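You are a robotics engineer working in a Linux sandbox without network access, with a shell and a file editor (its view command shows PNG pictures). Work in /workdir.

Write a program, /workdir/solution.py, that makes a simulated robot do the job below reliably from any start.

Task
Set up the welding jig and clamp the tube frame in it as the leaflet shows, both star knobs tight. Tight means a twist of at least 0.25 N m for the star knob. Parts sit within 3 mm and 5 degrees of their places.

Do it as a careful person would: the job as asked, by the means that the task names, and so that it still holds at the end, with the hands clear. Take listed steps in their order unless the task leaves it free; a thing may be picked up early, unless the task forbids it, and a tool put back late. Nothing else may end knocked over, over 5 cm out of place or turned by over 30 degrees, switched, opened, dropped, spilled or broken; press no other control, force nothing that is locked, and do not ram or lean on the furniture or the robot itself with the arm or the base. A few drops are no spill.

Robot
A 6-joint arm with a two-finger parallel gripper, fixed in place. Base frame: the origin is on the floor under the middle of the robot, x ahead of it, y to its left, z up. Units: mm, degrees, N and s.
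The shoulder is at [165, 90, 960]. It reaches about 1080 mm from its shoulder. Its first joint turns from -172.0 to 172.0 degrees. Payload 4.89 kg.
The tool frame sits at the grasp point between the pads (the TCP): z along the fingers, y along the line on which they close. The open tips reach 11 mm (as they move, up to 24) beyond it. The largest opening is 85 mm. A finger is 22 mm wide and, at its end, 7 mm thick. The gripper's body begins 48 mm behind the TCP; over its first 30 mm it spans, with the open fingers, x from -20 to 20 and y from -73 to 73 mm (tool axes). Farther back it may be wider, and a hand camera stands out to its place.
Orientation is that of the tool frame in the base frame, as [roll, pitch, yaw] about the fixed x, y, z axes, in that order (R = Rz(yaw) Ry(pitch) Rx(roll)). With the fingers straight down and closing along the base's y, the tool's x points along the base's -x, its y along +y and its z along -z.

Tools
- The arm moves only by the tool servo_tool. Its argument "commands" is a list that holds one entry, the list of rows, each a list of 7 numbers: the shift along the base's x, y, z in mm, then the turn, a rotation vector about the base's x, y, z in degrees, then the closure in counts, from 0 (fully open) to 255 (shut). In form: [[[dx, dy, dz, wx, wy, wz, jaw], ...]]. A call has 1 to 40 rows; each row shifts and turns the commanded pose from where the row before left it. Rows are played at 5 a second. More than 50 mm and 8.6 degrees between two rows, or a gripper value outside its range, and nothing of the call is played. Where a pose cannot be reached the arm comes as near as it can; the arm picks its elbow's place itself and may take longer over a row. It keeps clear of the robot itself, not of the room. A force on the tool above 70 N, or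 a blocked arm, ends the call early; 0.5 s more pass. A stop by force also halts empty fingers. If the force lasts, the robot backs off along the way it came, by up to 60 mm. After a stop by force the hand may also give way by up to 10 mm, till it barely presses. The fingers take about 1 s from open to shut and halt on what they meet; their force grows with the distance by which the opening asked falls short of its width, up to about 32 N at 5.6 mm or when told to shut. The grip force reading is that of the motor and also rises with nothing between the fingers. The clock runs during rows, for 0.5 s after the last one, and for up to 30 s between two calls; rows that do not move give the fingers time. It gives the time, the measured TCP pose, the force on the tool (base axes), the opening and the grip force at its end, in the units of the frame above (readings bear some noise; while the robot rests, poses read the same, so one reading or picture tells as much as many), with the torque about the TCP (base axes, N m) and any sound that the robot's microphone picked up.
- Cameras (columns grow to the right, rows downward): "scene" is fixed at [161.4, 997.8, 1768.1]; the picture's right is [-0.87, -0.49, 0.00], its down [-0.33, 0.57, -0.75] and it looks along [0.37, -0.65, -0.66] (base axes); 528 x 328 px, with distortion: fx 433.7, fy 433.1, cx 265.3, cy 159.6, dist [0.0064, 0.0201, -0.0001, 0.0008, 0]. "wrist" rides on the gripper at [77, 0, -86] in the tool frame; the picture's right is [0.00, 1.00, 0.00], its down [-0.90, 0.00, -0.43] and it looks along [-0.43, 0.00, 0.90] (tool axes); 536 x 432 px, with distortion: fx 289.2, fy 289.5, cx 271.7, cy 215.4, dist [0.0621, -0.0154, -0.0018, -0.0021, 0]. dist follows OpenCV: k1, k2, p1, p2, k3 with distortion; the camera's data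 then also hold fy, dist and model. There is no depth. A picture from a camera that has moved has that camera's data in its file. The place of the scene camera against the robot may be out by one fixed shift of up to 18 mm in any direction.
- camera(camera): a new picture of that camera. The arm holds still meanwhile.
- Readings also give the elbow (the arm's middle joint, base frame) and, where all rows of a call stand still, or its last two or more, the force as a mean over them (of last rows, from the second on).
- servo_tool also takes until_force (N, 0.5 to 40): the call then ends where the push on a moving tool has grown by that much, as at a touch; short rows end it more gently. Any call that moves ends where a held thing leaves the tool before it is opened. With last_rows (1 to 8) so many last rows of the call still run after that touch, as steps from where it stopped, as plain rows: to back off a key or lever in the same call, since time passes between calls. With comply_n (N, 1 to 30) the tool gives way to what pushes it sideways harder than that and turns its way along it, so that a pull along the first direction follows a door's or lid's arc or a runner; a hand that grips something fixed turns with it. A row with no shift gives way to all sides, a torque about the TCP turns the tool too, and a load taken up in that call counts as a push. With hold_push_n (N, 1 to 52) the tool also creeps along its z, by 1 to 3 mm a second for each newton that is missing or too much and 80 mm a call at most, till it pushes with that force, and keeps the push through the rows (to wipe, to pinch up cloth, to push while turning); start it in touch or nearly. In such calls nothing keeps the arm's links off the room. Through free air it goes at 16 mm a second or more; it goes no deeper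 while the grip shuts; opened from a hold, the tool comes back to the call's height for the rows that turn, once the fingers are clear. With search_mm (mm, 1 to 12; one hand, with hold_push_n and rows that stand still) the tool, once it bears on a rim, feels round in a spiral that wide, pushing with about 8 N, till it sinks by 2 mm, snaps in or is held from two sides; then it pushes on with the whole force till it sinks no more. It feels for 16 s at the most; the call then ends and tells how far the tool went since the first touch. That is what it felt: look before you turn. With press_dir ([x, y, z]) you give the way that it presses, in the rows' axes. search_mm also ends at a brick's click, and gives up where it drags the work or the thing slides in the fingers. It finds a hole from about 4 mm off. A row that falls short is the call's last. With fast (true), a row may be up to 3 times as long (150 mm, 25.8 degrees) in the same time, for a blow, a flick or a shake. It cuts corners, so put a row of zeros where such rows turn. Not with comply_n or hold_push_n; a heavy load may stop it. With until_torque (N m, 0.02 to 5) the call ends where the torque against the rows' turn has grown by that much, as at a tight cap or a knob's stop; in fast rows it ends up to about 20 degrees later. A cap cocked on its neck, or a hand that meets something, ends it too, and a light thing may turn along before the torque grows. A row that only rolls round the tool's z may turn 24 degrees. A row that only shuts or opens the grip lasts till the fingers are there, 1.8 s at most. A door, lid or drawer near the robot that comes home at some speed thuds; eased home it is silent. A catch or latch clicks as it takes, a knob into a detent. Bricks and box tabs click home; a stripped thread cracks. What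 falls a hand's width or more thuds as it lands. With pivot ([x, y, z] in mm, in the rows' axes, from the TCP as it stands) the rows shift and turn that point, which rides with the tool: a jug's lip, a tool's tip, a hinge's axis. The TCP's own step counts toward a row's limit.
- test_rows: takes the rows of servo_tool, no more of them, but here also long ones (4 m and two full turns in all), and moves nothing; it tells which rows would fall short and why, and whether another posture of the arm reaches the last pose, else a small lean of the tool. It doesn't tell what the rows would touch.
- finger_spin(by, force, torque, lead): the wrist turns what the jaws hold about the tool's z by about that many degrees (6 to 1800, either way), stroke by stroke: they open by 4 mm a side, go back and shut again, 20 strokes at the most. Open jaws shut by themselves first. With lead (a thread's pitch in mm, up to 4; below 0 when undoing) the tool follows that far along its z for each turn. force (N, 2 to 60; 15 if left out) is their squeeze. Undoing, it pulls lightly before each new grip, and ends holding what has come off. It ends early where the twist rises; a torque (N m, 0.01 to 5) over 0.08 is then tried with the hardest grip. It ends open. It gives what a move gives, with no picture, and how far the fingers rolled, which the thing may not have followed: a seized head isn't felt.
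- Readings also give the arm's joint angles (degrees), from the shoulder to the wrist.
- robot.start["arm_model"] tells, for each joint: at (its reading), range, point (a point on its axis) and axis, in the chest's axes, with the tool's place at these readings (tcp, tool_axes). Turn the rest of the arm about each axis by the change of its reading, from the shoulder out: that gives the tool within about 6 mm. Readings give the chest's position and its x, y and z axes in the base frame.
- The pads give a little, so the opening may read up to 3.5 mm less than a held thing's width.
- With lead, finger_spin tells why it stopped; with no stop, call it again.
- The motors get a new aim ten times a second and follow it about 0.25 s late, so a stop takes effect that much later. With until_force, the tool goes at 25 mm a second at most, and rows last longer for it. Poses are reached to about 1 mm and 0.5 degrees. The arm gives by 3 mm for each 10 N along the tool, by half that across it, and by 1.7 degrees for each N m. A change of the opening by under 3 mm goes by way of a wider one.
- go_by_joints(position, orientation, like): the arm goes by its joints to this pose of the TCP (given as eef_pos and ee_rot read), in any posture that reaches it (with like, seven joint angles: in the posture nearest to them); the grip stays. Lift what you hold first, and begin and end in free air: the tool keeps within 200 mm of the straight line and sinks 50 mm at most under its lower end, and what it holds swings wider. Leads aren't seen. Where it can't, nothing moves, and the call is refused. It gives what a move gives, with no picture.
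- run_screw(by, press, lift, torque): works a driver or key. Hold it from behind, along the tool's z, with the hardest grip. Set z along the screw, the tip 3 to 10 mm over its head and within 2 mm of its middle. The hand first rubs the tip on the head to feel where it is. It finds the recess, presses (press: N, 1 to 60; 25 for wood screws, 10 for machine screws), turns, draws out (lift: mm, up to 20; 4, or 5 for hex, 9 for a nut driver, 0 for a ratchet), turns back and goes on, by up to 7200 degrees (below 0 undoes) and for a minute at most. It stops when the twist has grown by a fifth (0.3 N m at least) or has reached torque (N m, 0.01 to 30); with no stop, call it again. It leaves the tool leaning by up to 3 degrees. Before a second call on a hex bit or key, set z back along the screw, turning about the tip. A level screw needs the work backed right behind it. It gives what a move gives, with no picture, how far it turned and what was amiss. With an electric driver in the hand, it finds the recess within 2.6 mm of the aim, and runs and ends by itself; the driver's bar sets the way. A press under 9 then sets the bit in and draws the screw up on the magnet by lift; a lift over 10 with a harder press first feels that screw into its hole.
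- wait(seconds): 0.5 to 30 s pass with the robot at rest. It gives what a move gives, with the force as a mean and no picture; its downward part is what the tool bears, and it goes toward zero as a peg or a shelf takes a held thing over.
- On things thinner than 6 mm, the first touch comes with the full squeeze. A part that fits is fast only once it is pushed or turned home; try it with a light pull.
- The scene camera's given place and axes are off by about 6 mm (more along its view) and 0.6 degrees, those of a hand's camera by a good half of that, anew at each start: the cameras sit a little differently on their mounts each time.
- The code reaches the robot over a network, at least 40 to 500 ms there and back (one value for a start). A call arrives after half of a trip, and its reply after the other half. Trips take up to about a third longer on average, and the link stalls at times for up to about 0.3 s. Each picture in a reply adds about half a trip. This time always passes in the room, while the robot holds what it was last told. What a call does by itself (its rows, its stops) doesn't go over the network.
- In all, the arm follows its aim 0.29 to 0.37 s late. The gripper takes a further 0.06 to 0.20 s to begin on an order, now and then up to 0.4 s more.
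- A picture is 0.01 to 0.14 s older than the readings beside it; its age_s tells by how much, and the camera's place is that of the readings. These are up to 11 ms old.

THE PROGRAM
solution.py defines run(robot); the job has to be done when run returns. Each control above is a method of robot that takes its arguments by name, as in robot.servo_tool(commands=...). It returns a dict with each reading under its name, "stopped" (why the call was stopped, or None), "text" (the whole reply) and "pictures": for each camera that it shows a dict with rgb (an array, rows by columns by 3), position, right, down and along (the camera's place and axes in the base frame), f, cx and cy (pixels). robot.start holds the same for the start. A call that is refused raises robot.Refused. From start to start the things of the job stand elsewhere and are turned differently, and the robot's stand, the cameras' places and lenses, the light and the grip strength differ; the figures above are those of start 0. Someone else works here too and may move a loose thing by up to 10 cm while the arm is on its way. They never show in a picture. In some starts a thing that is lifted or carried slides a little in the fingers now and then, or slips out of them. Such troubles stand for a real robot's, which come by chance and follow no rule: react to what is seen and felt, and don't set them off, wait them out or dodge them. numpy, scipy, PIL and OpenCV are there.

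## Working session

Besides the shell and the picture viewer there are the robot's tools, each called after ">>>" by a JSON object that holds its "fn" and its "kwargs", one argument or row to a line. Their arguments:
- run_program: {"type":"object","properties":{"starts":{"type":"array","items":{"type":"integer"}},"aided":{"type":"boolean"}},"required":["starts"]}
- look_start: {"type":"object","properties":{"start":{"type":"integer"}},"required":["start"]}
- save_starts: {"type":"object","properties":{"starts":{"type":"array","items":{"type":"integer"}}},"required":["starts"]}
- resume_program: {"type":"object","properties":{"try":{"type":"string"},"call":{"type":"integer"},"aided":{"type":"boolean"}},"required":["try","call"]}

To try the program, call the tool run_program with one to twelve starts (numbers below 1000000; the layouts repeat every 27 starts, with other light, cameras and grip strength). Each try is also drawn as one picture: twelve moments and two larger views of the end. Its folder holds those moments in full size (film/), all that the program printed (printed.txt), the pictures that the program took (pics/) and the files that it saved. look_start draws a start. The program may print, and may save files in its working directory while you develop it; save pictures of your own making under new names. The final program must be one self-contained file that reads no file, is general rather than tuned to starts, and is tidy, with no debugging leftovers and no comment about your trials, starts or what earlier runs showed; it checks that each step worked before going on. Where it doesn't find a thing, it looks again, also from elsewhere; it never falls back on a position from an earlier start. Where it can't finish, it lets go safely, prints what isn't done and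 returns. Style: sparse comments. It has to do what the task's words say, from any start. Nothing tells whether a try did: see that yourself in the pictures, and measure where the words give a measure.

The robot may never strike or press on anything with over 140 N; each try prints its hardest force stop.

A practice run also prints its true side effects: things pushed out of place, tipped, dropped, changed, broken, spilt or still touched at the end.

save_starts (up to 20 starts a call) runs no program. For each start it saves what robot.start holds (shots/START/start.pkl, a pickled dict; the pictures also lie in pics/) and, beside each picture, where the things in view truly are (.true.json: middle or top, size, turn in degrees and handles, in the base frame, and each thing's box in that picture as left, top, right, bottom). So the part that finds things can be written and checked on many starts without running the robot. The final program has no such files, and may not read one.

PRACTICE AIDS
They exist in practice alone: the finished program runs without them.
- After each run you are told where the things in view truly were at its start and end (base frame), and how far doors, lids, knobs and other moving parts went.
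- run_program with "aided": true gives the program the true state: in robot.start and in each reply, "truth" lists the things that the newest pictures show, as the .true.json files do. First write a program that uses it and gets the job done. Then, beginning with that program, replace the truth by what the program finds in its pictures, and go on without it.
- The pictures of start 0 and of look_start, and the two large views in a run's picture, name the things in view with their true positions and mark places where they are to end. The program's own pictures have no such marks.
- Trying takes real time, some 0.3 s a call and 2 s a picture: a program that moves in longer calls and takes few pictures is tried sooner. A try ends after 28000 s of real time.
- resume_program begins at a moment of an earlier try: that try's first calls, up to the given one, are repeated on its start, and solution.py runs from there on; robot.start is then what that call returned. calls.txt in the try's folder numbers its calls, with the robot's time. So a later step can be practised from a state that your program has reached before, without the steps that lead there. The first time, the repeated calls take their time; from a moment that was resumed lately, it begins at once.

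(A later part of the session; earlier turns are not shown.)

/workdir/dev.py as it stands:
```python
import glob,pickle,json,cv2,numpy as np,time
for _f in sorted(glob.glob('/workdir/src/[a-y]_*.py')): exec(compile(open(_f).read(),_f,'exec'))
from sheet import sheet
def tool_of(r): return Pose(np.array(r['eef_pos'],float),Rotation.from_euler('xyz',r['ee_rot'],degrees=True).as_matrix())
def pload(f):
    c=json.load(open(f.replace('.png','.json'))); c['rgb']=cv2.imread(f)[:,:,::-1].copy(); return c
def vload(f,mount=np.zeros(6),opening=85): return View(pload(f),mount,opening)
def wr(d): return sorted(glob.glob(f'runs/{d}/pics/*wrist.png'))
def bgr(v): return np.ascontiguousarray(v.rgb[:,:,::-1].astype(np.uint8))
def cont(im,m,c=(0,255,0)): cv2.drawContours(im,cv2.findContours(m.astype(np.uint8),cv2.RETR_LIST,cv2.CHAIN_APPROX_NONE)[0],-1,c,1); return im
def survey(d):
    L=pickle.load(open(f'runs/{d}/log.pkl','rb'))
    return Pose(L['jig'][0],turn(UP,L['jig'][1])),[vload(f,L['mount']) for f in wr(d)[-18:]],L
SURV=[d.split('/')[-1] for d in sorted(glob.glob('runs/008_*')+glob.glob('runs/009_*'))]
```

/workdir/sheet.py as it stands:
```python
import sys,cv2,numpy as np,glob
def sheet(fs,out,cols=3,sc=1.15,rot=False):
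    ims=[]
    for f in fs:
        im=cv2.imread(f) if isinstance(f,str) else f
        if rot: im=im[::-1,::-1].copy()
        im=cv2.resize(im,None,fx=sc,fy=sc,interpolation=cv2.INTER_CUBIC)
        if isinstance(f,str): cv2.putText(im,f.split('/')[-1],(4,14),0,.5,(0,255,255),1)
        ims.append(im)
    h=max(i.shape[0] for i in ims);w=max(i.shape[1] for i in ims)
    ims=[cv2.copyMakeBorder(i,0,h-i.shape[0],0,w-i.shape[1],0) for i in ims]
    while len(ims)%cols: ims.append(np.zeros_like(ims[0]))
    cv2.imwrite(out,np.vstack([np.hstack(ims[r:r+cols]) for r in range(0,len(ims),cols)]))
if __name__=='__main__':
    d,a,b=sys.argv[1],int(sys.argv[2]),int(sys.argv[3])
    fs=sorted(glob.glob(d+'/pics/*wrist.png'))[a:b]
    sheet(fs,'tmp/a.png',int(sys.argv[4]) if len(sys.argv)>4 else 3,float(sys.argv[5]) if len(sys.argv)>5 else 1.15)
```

View /workdir/tmp/a.png

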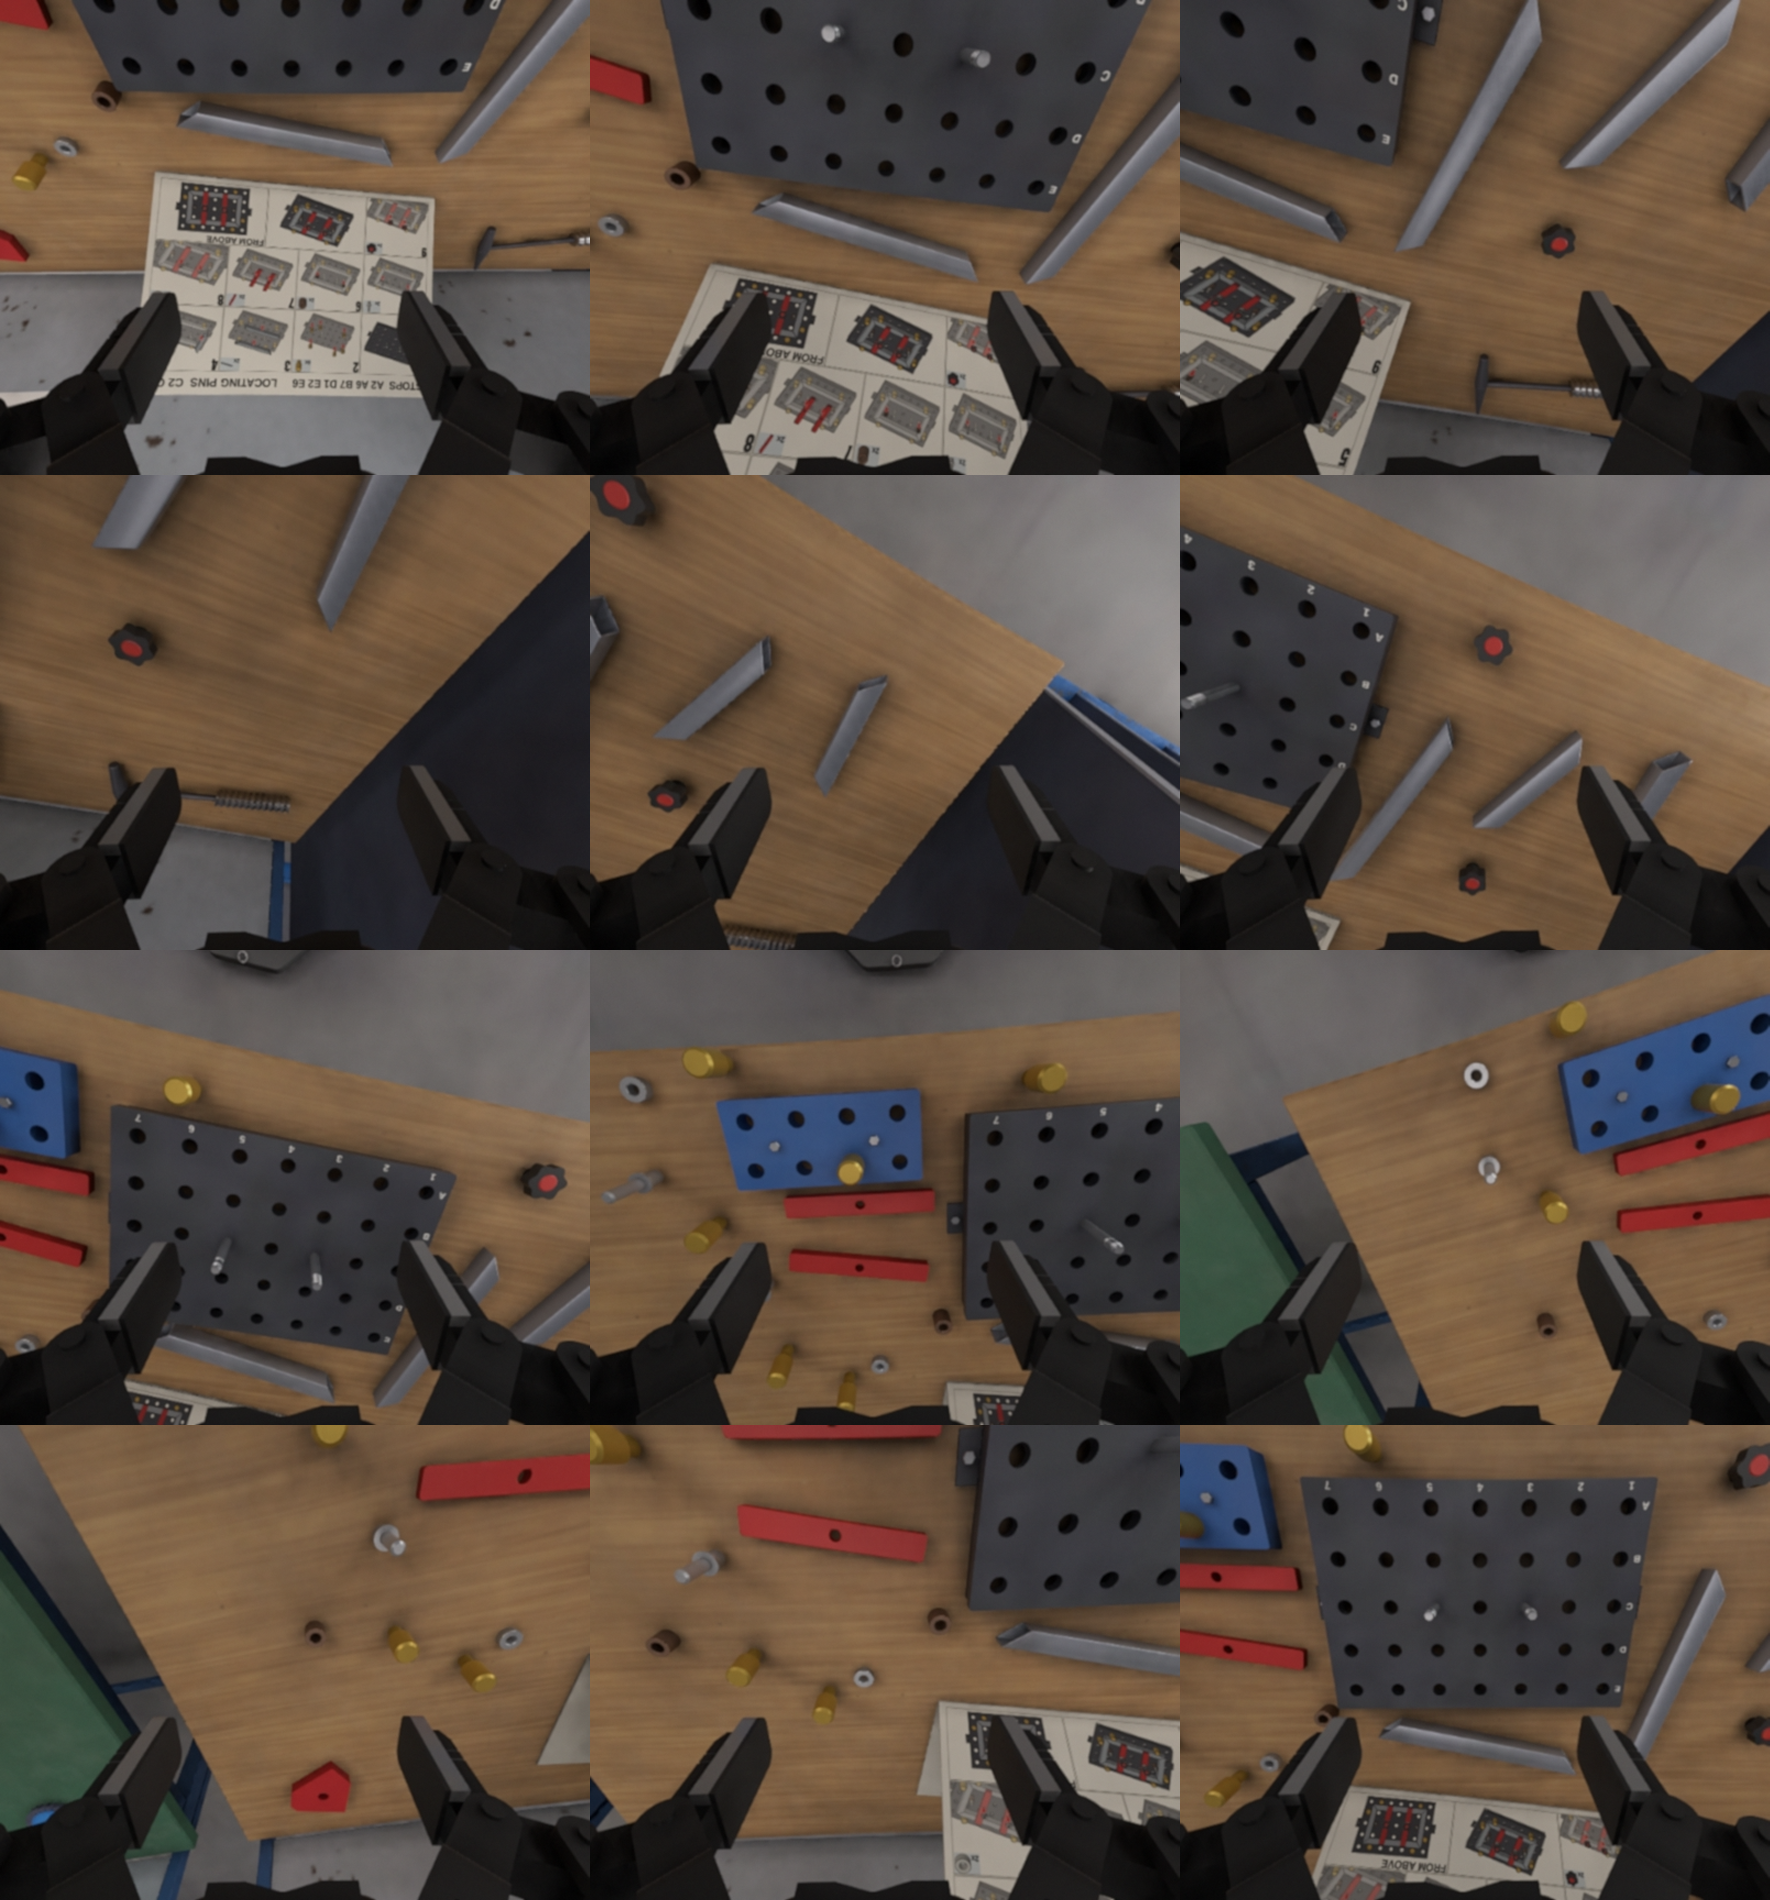

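```bash
cd /workdir; cat > t5.py <<'E'
from dev import *
ims=[]
for d in SURV:
    jig,V,L=survey(d)
    im=bgr(V[-11])[::-1,::-1].copy(); cv2.putText(im,d,(4,420),0,.6,(0,255,255),1); ims.append(im)
sheet(ims,'tmp/a.png',3,1.15)
E
python t5.py
```

```text
(no output)
```

View /workdir/tmp/a.png

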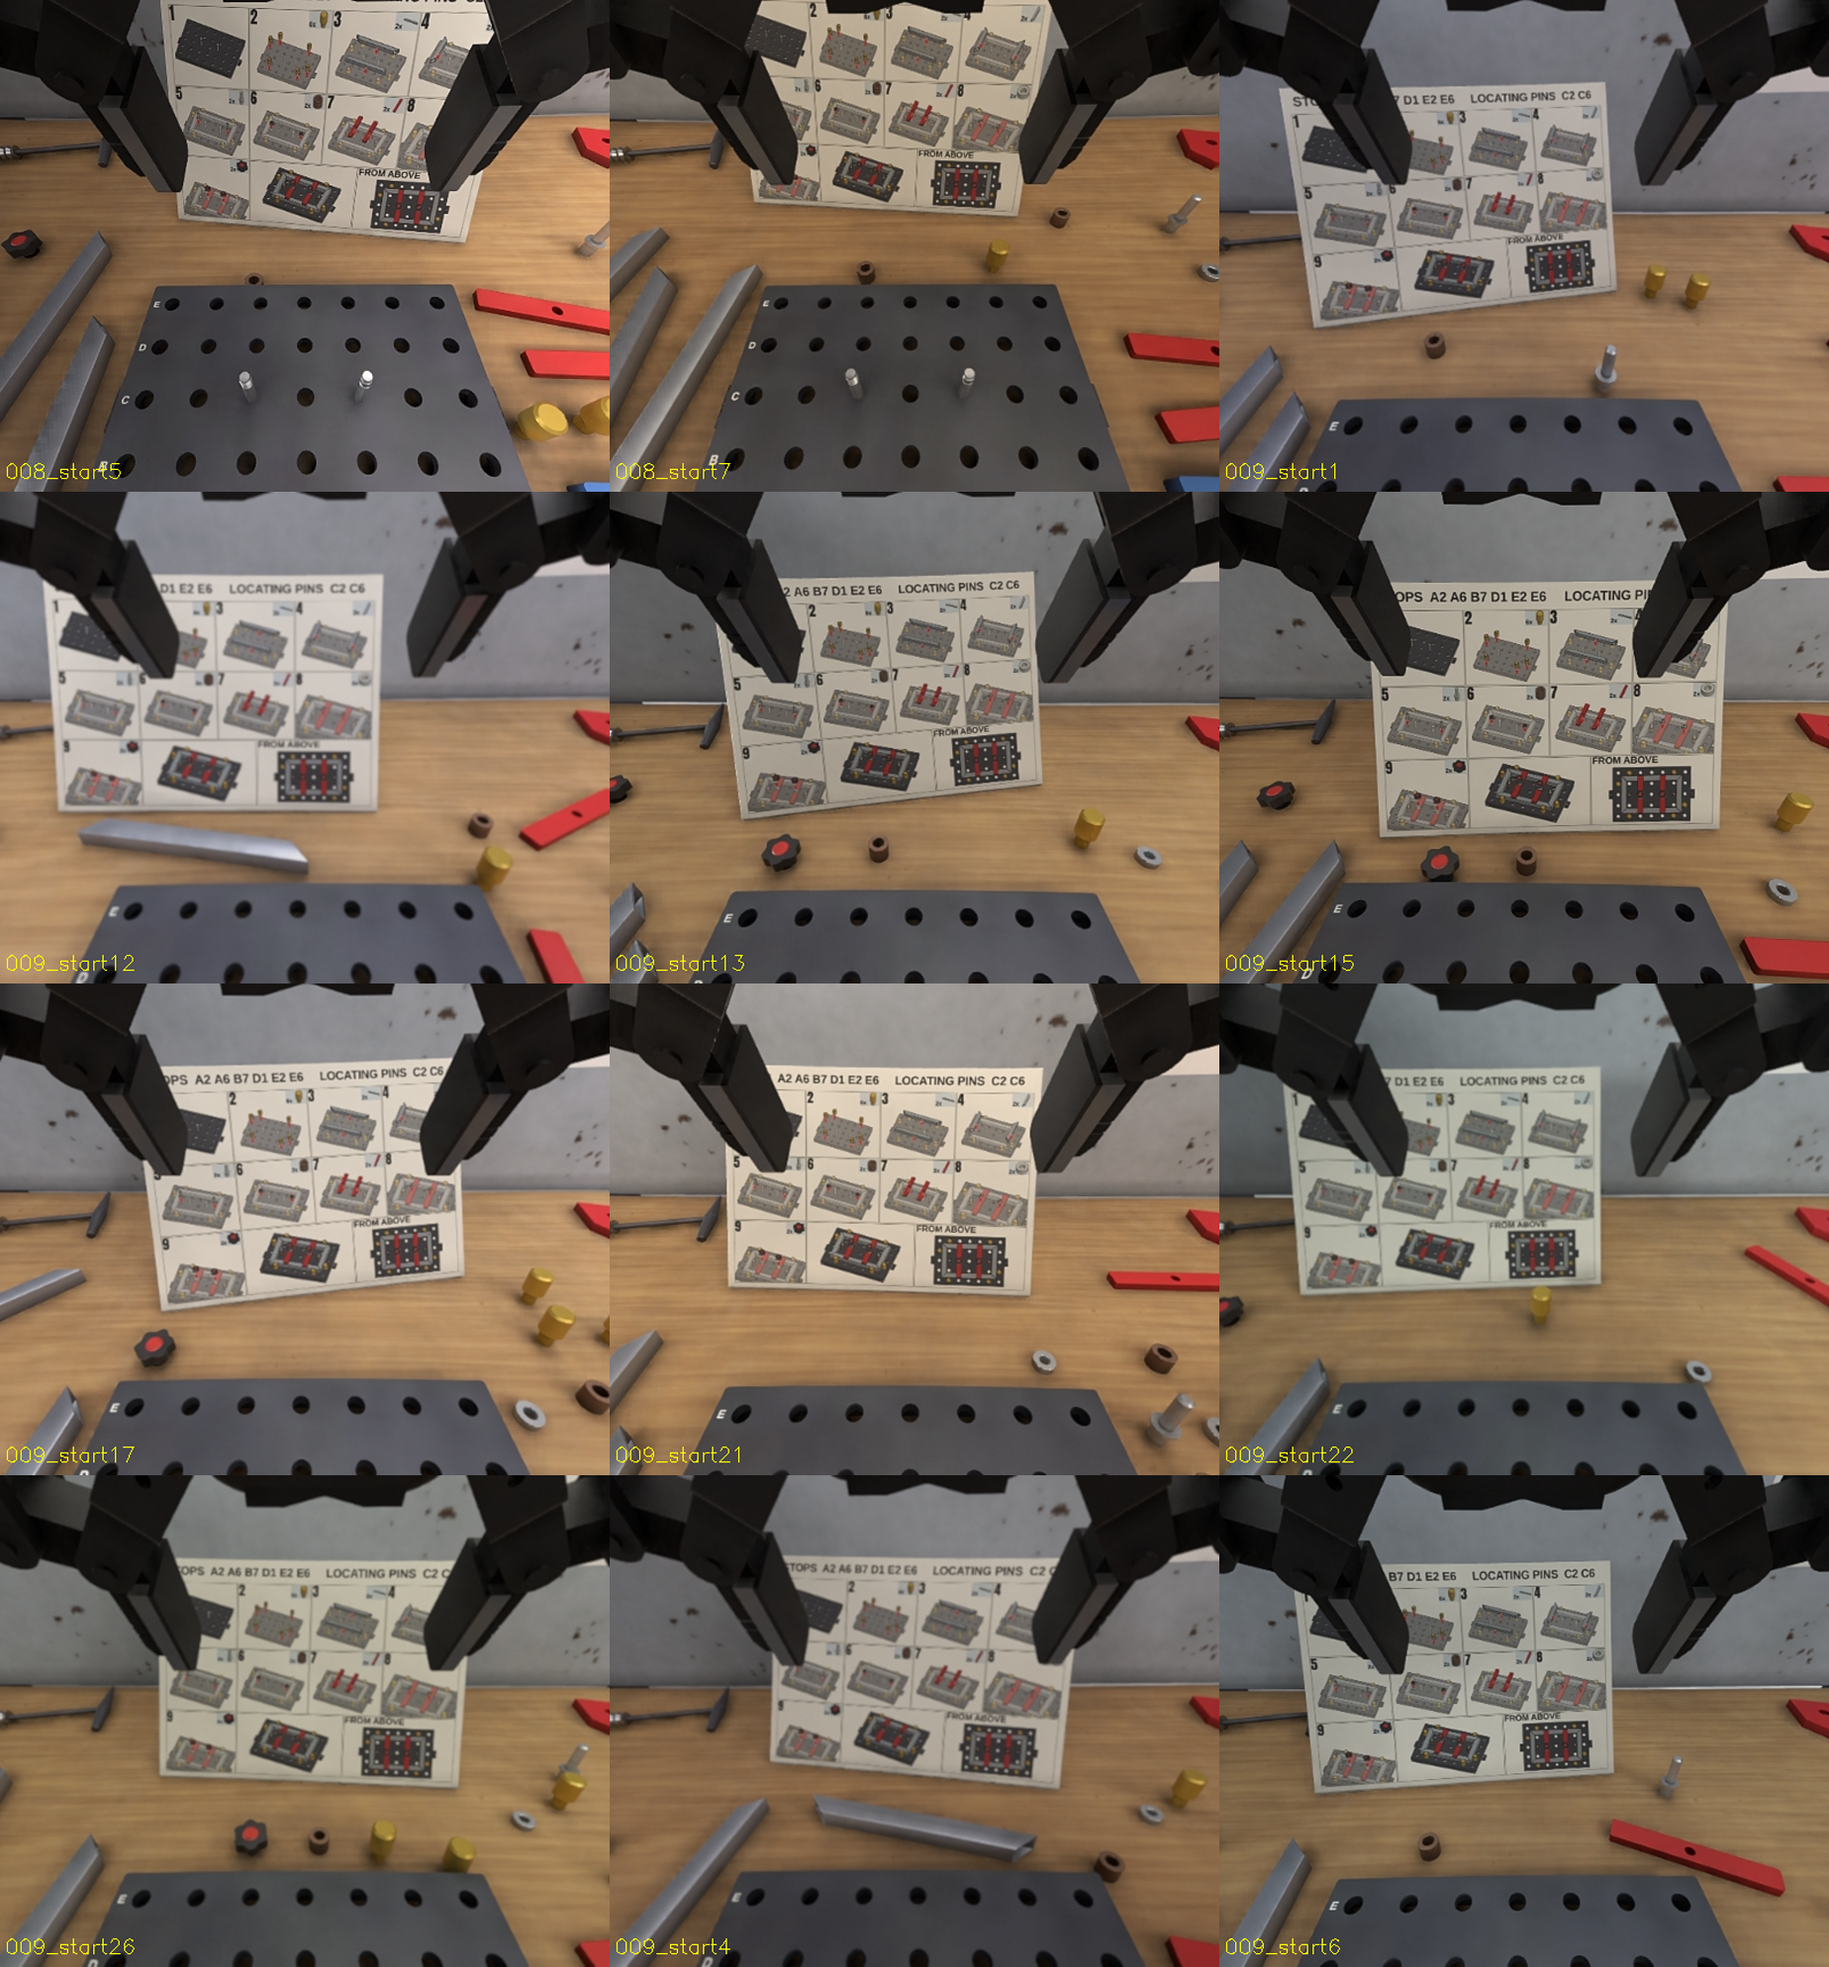

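```bash
cd /workdir; cat > t5.py <<'E'
from dev import *
ims=[]
C=[(412,208),(972-616,187),(1575-1232,268),(317,785-497),(996-616,768-497),(1668-1232,802-497),(411,1264-994),(980-616,1273-994),(1558-1232,1266-994),(402,1770-1491),(1008-616,1769-1491),(1572-1232,1764-1491)]
for d,c in zip(SURV,C):
    jig,V,L=survey(d)
    im=bgr(V[-11])[::-1,::-1].copy(); x,y=(np.array(c)/1.15).astype(int)
    ims.append(cv2.resize(im[y-36:y+36,x-50:x+50],None,fx=4.5,fy=4.5,interpolation=cv2.INTER_CUBIC))
for f in wr('005_start0')[2:7]: print(f)
sheet(ims,'tmp/a.png',4,1)
sheet(wr('005_start0')[1:7],'tmp/b.png',3,1.1,True)
E
python t5.py
```

```text
runs/005_start0/pics/006_wrist.png
runs/005_start0/pics/009_wrist.png
runs/005_start0/pics/011_wrist.png
runs/005_start0/pics/013_wrist.png
runs/005_start0/pics/016_wrist.png
```

View /workdir/tmp/a.png

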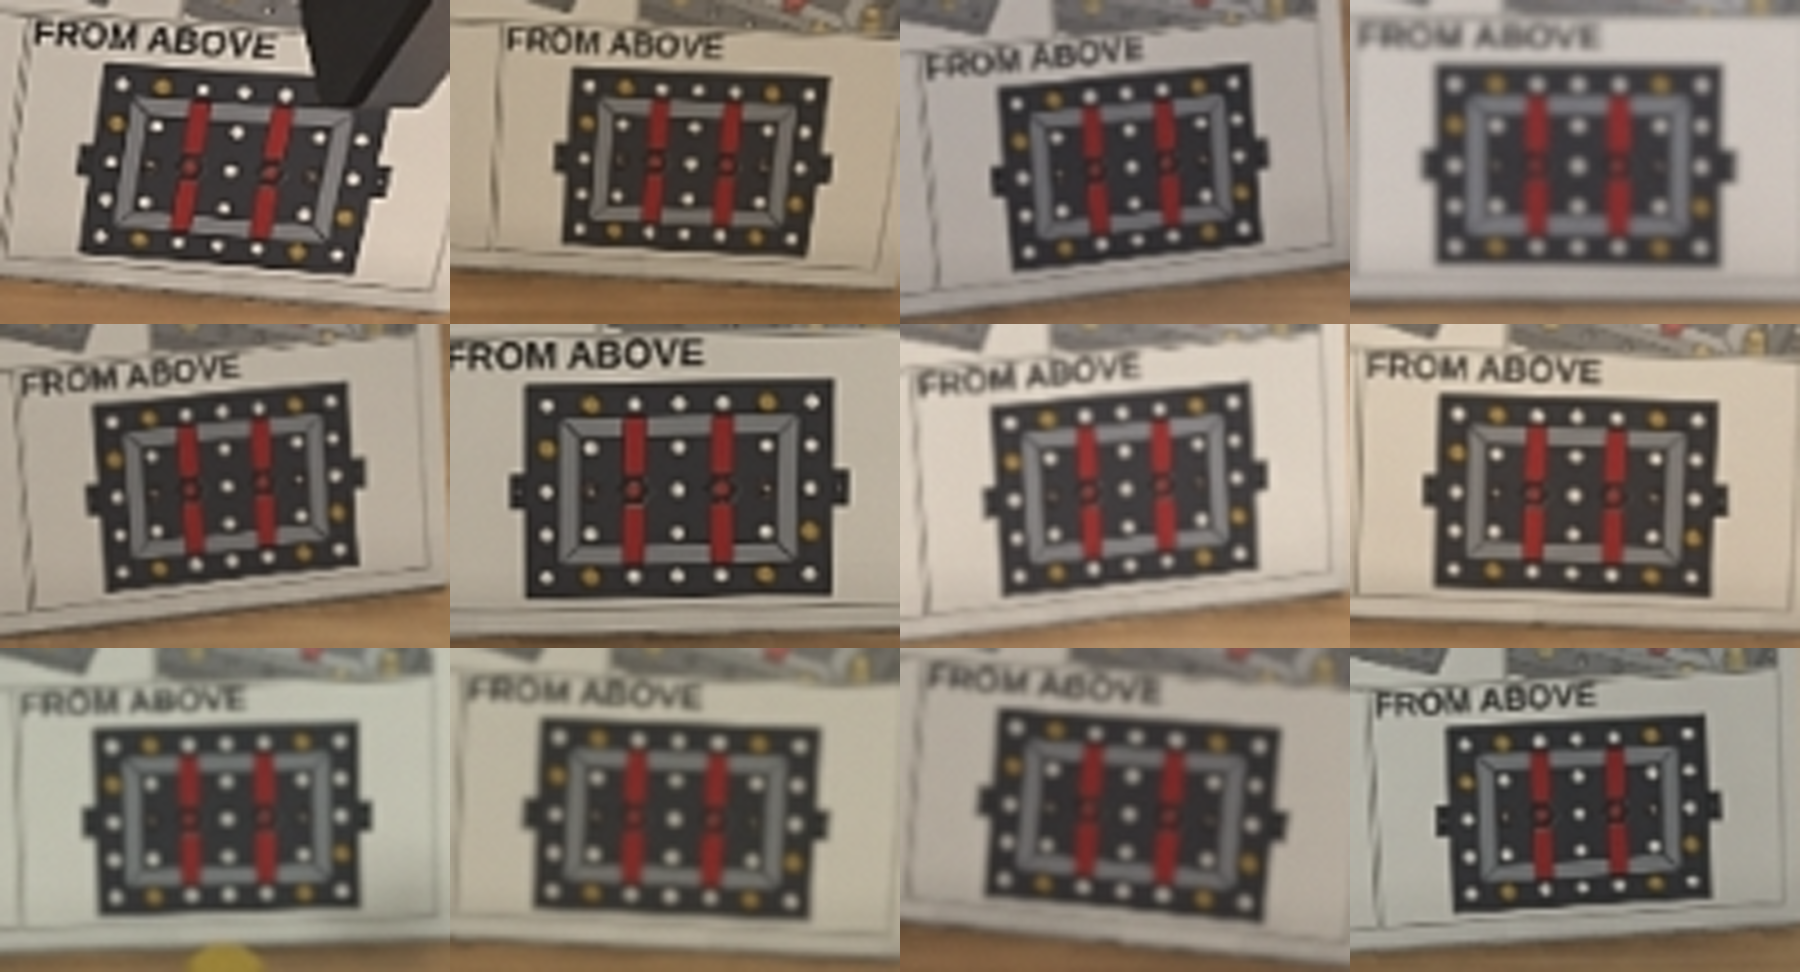

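View /workdir/tmp/b.png

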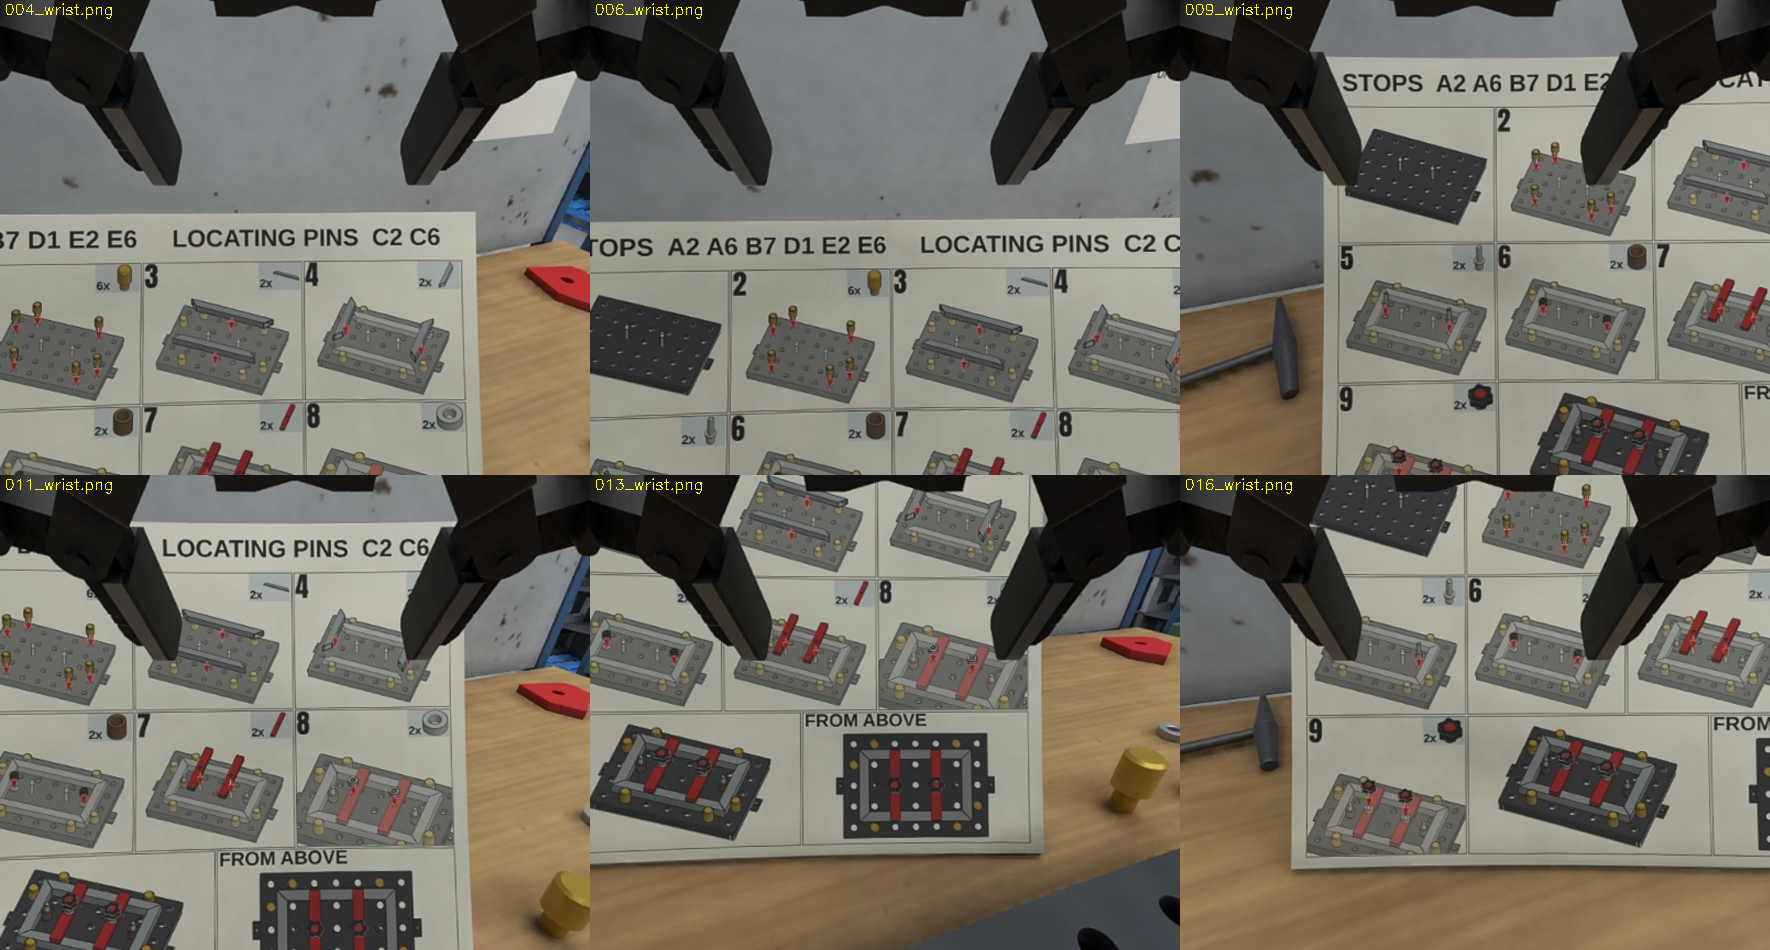

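```bash
cd /workdir; cat > t5.py <<'E'
from dev import *
sheet(wr('005_start0')[7:],'tmp/b.png',3,1.1,True)
ims=[]
for d,c in (('009_start15',(1288-1232,803-497)),('009_start15',(1455-1232,872-497)),('008_start5',(35,247)),('009_start17',(156,1361-994)),('009_start13',(790-616,860-497)),('009_start6',(1690-1232,1795-1491))):
    jig,V,L=survey(d)
    im=bgr(V[-11])[::-1,::-1].copy(); x,y=(np.array(c)/1.15).astype(int)
    ims.append(cv2.resize(im[y-28:y+28,x-28:x+28],None,fx=7,fy=7,interpolation=cv2.INTER_CUBIC))
sheet(ims,'tmp/a.png',3,1)
E
python t5.py
```

```text
(no output)
```

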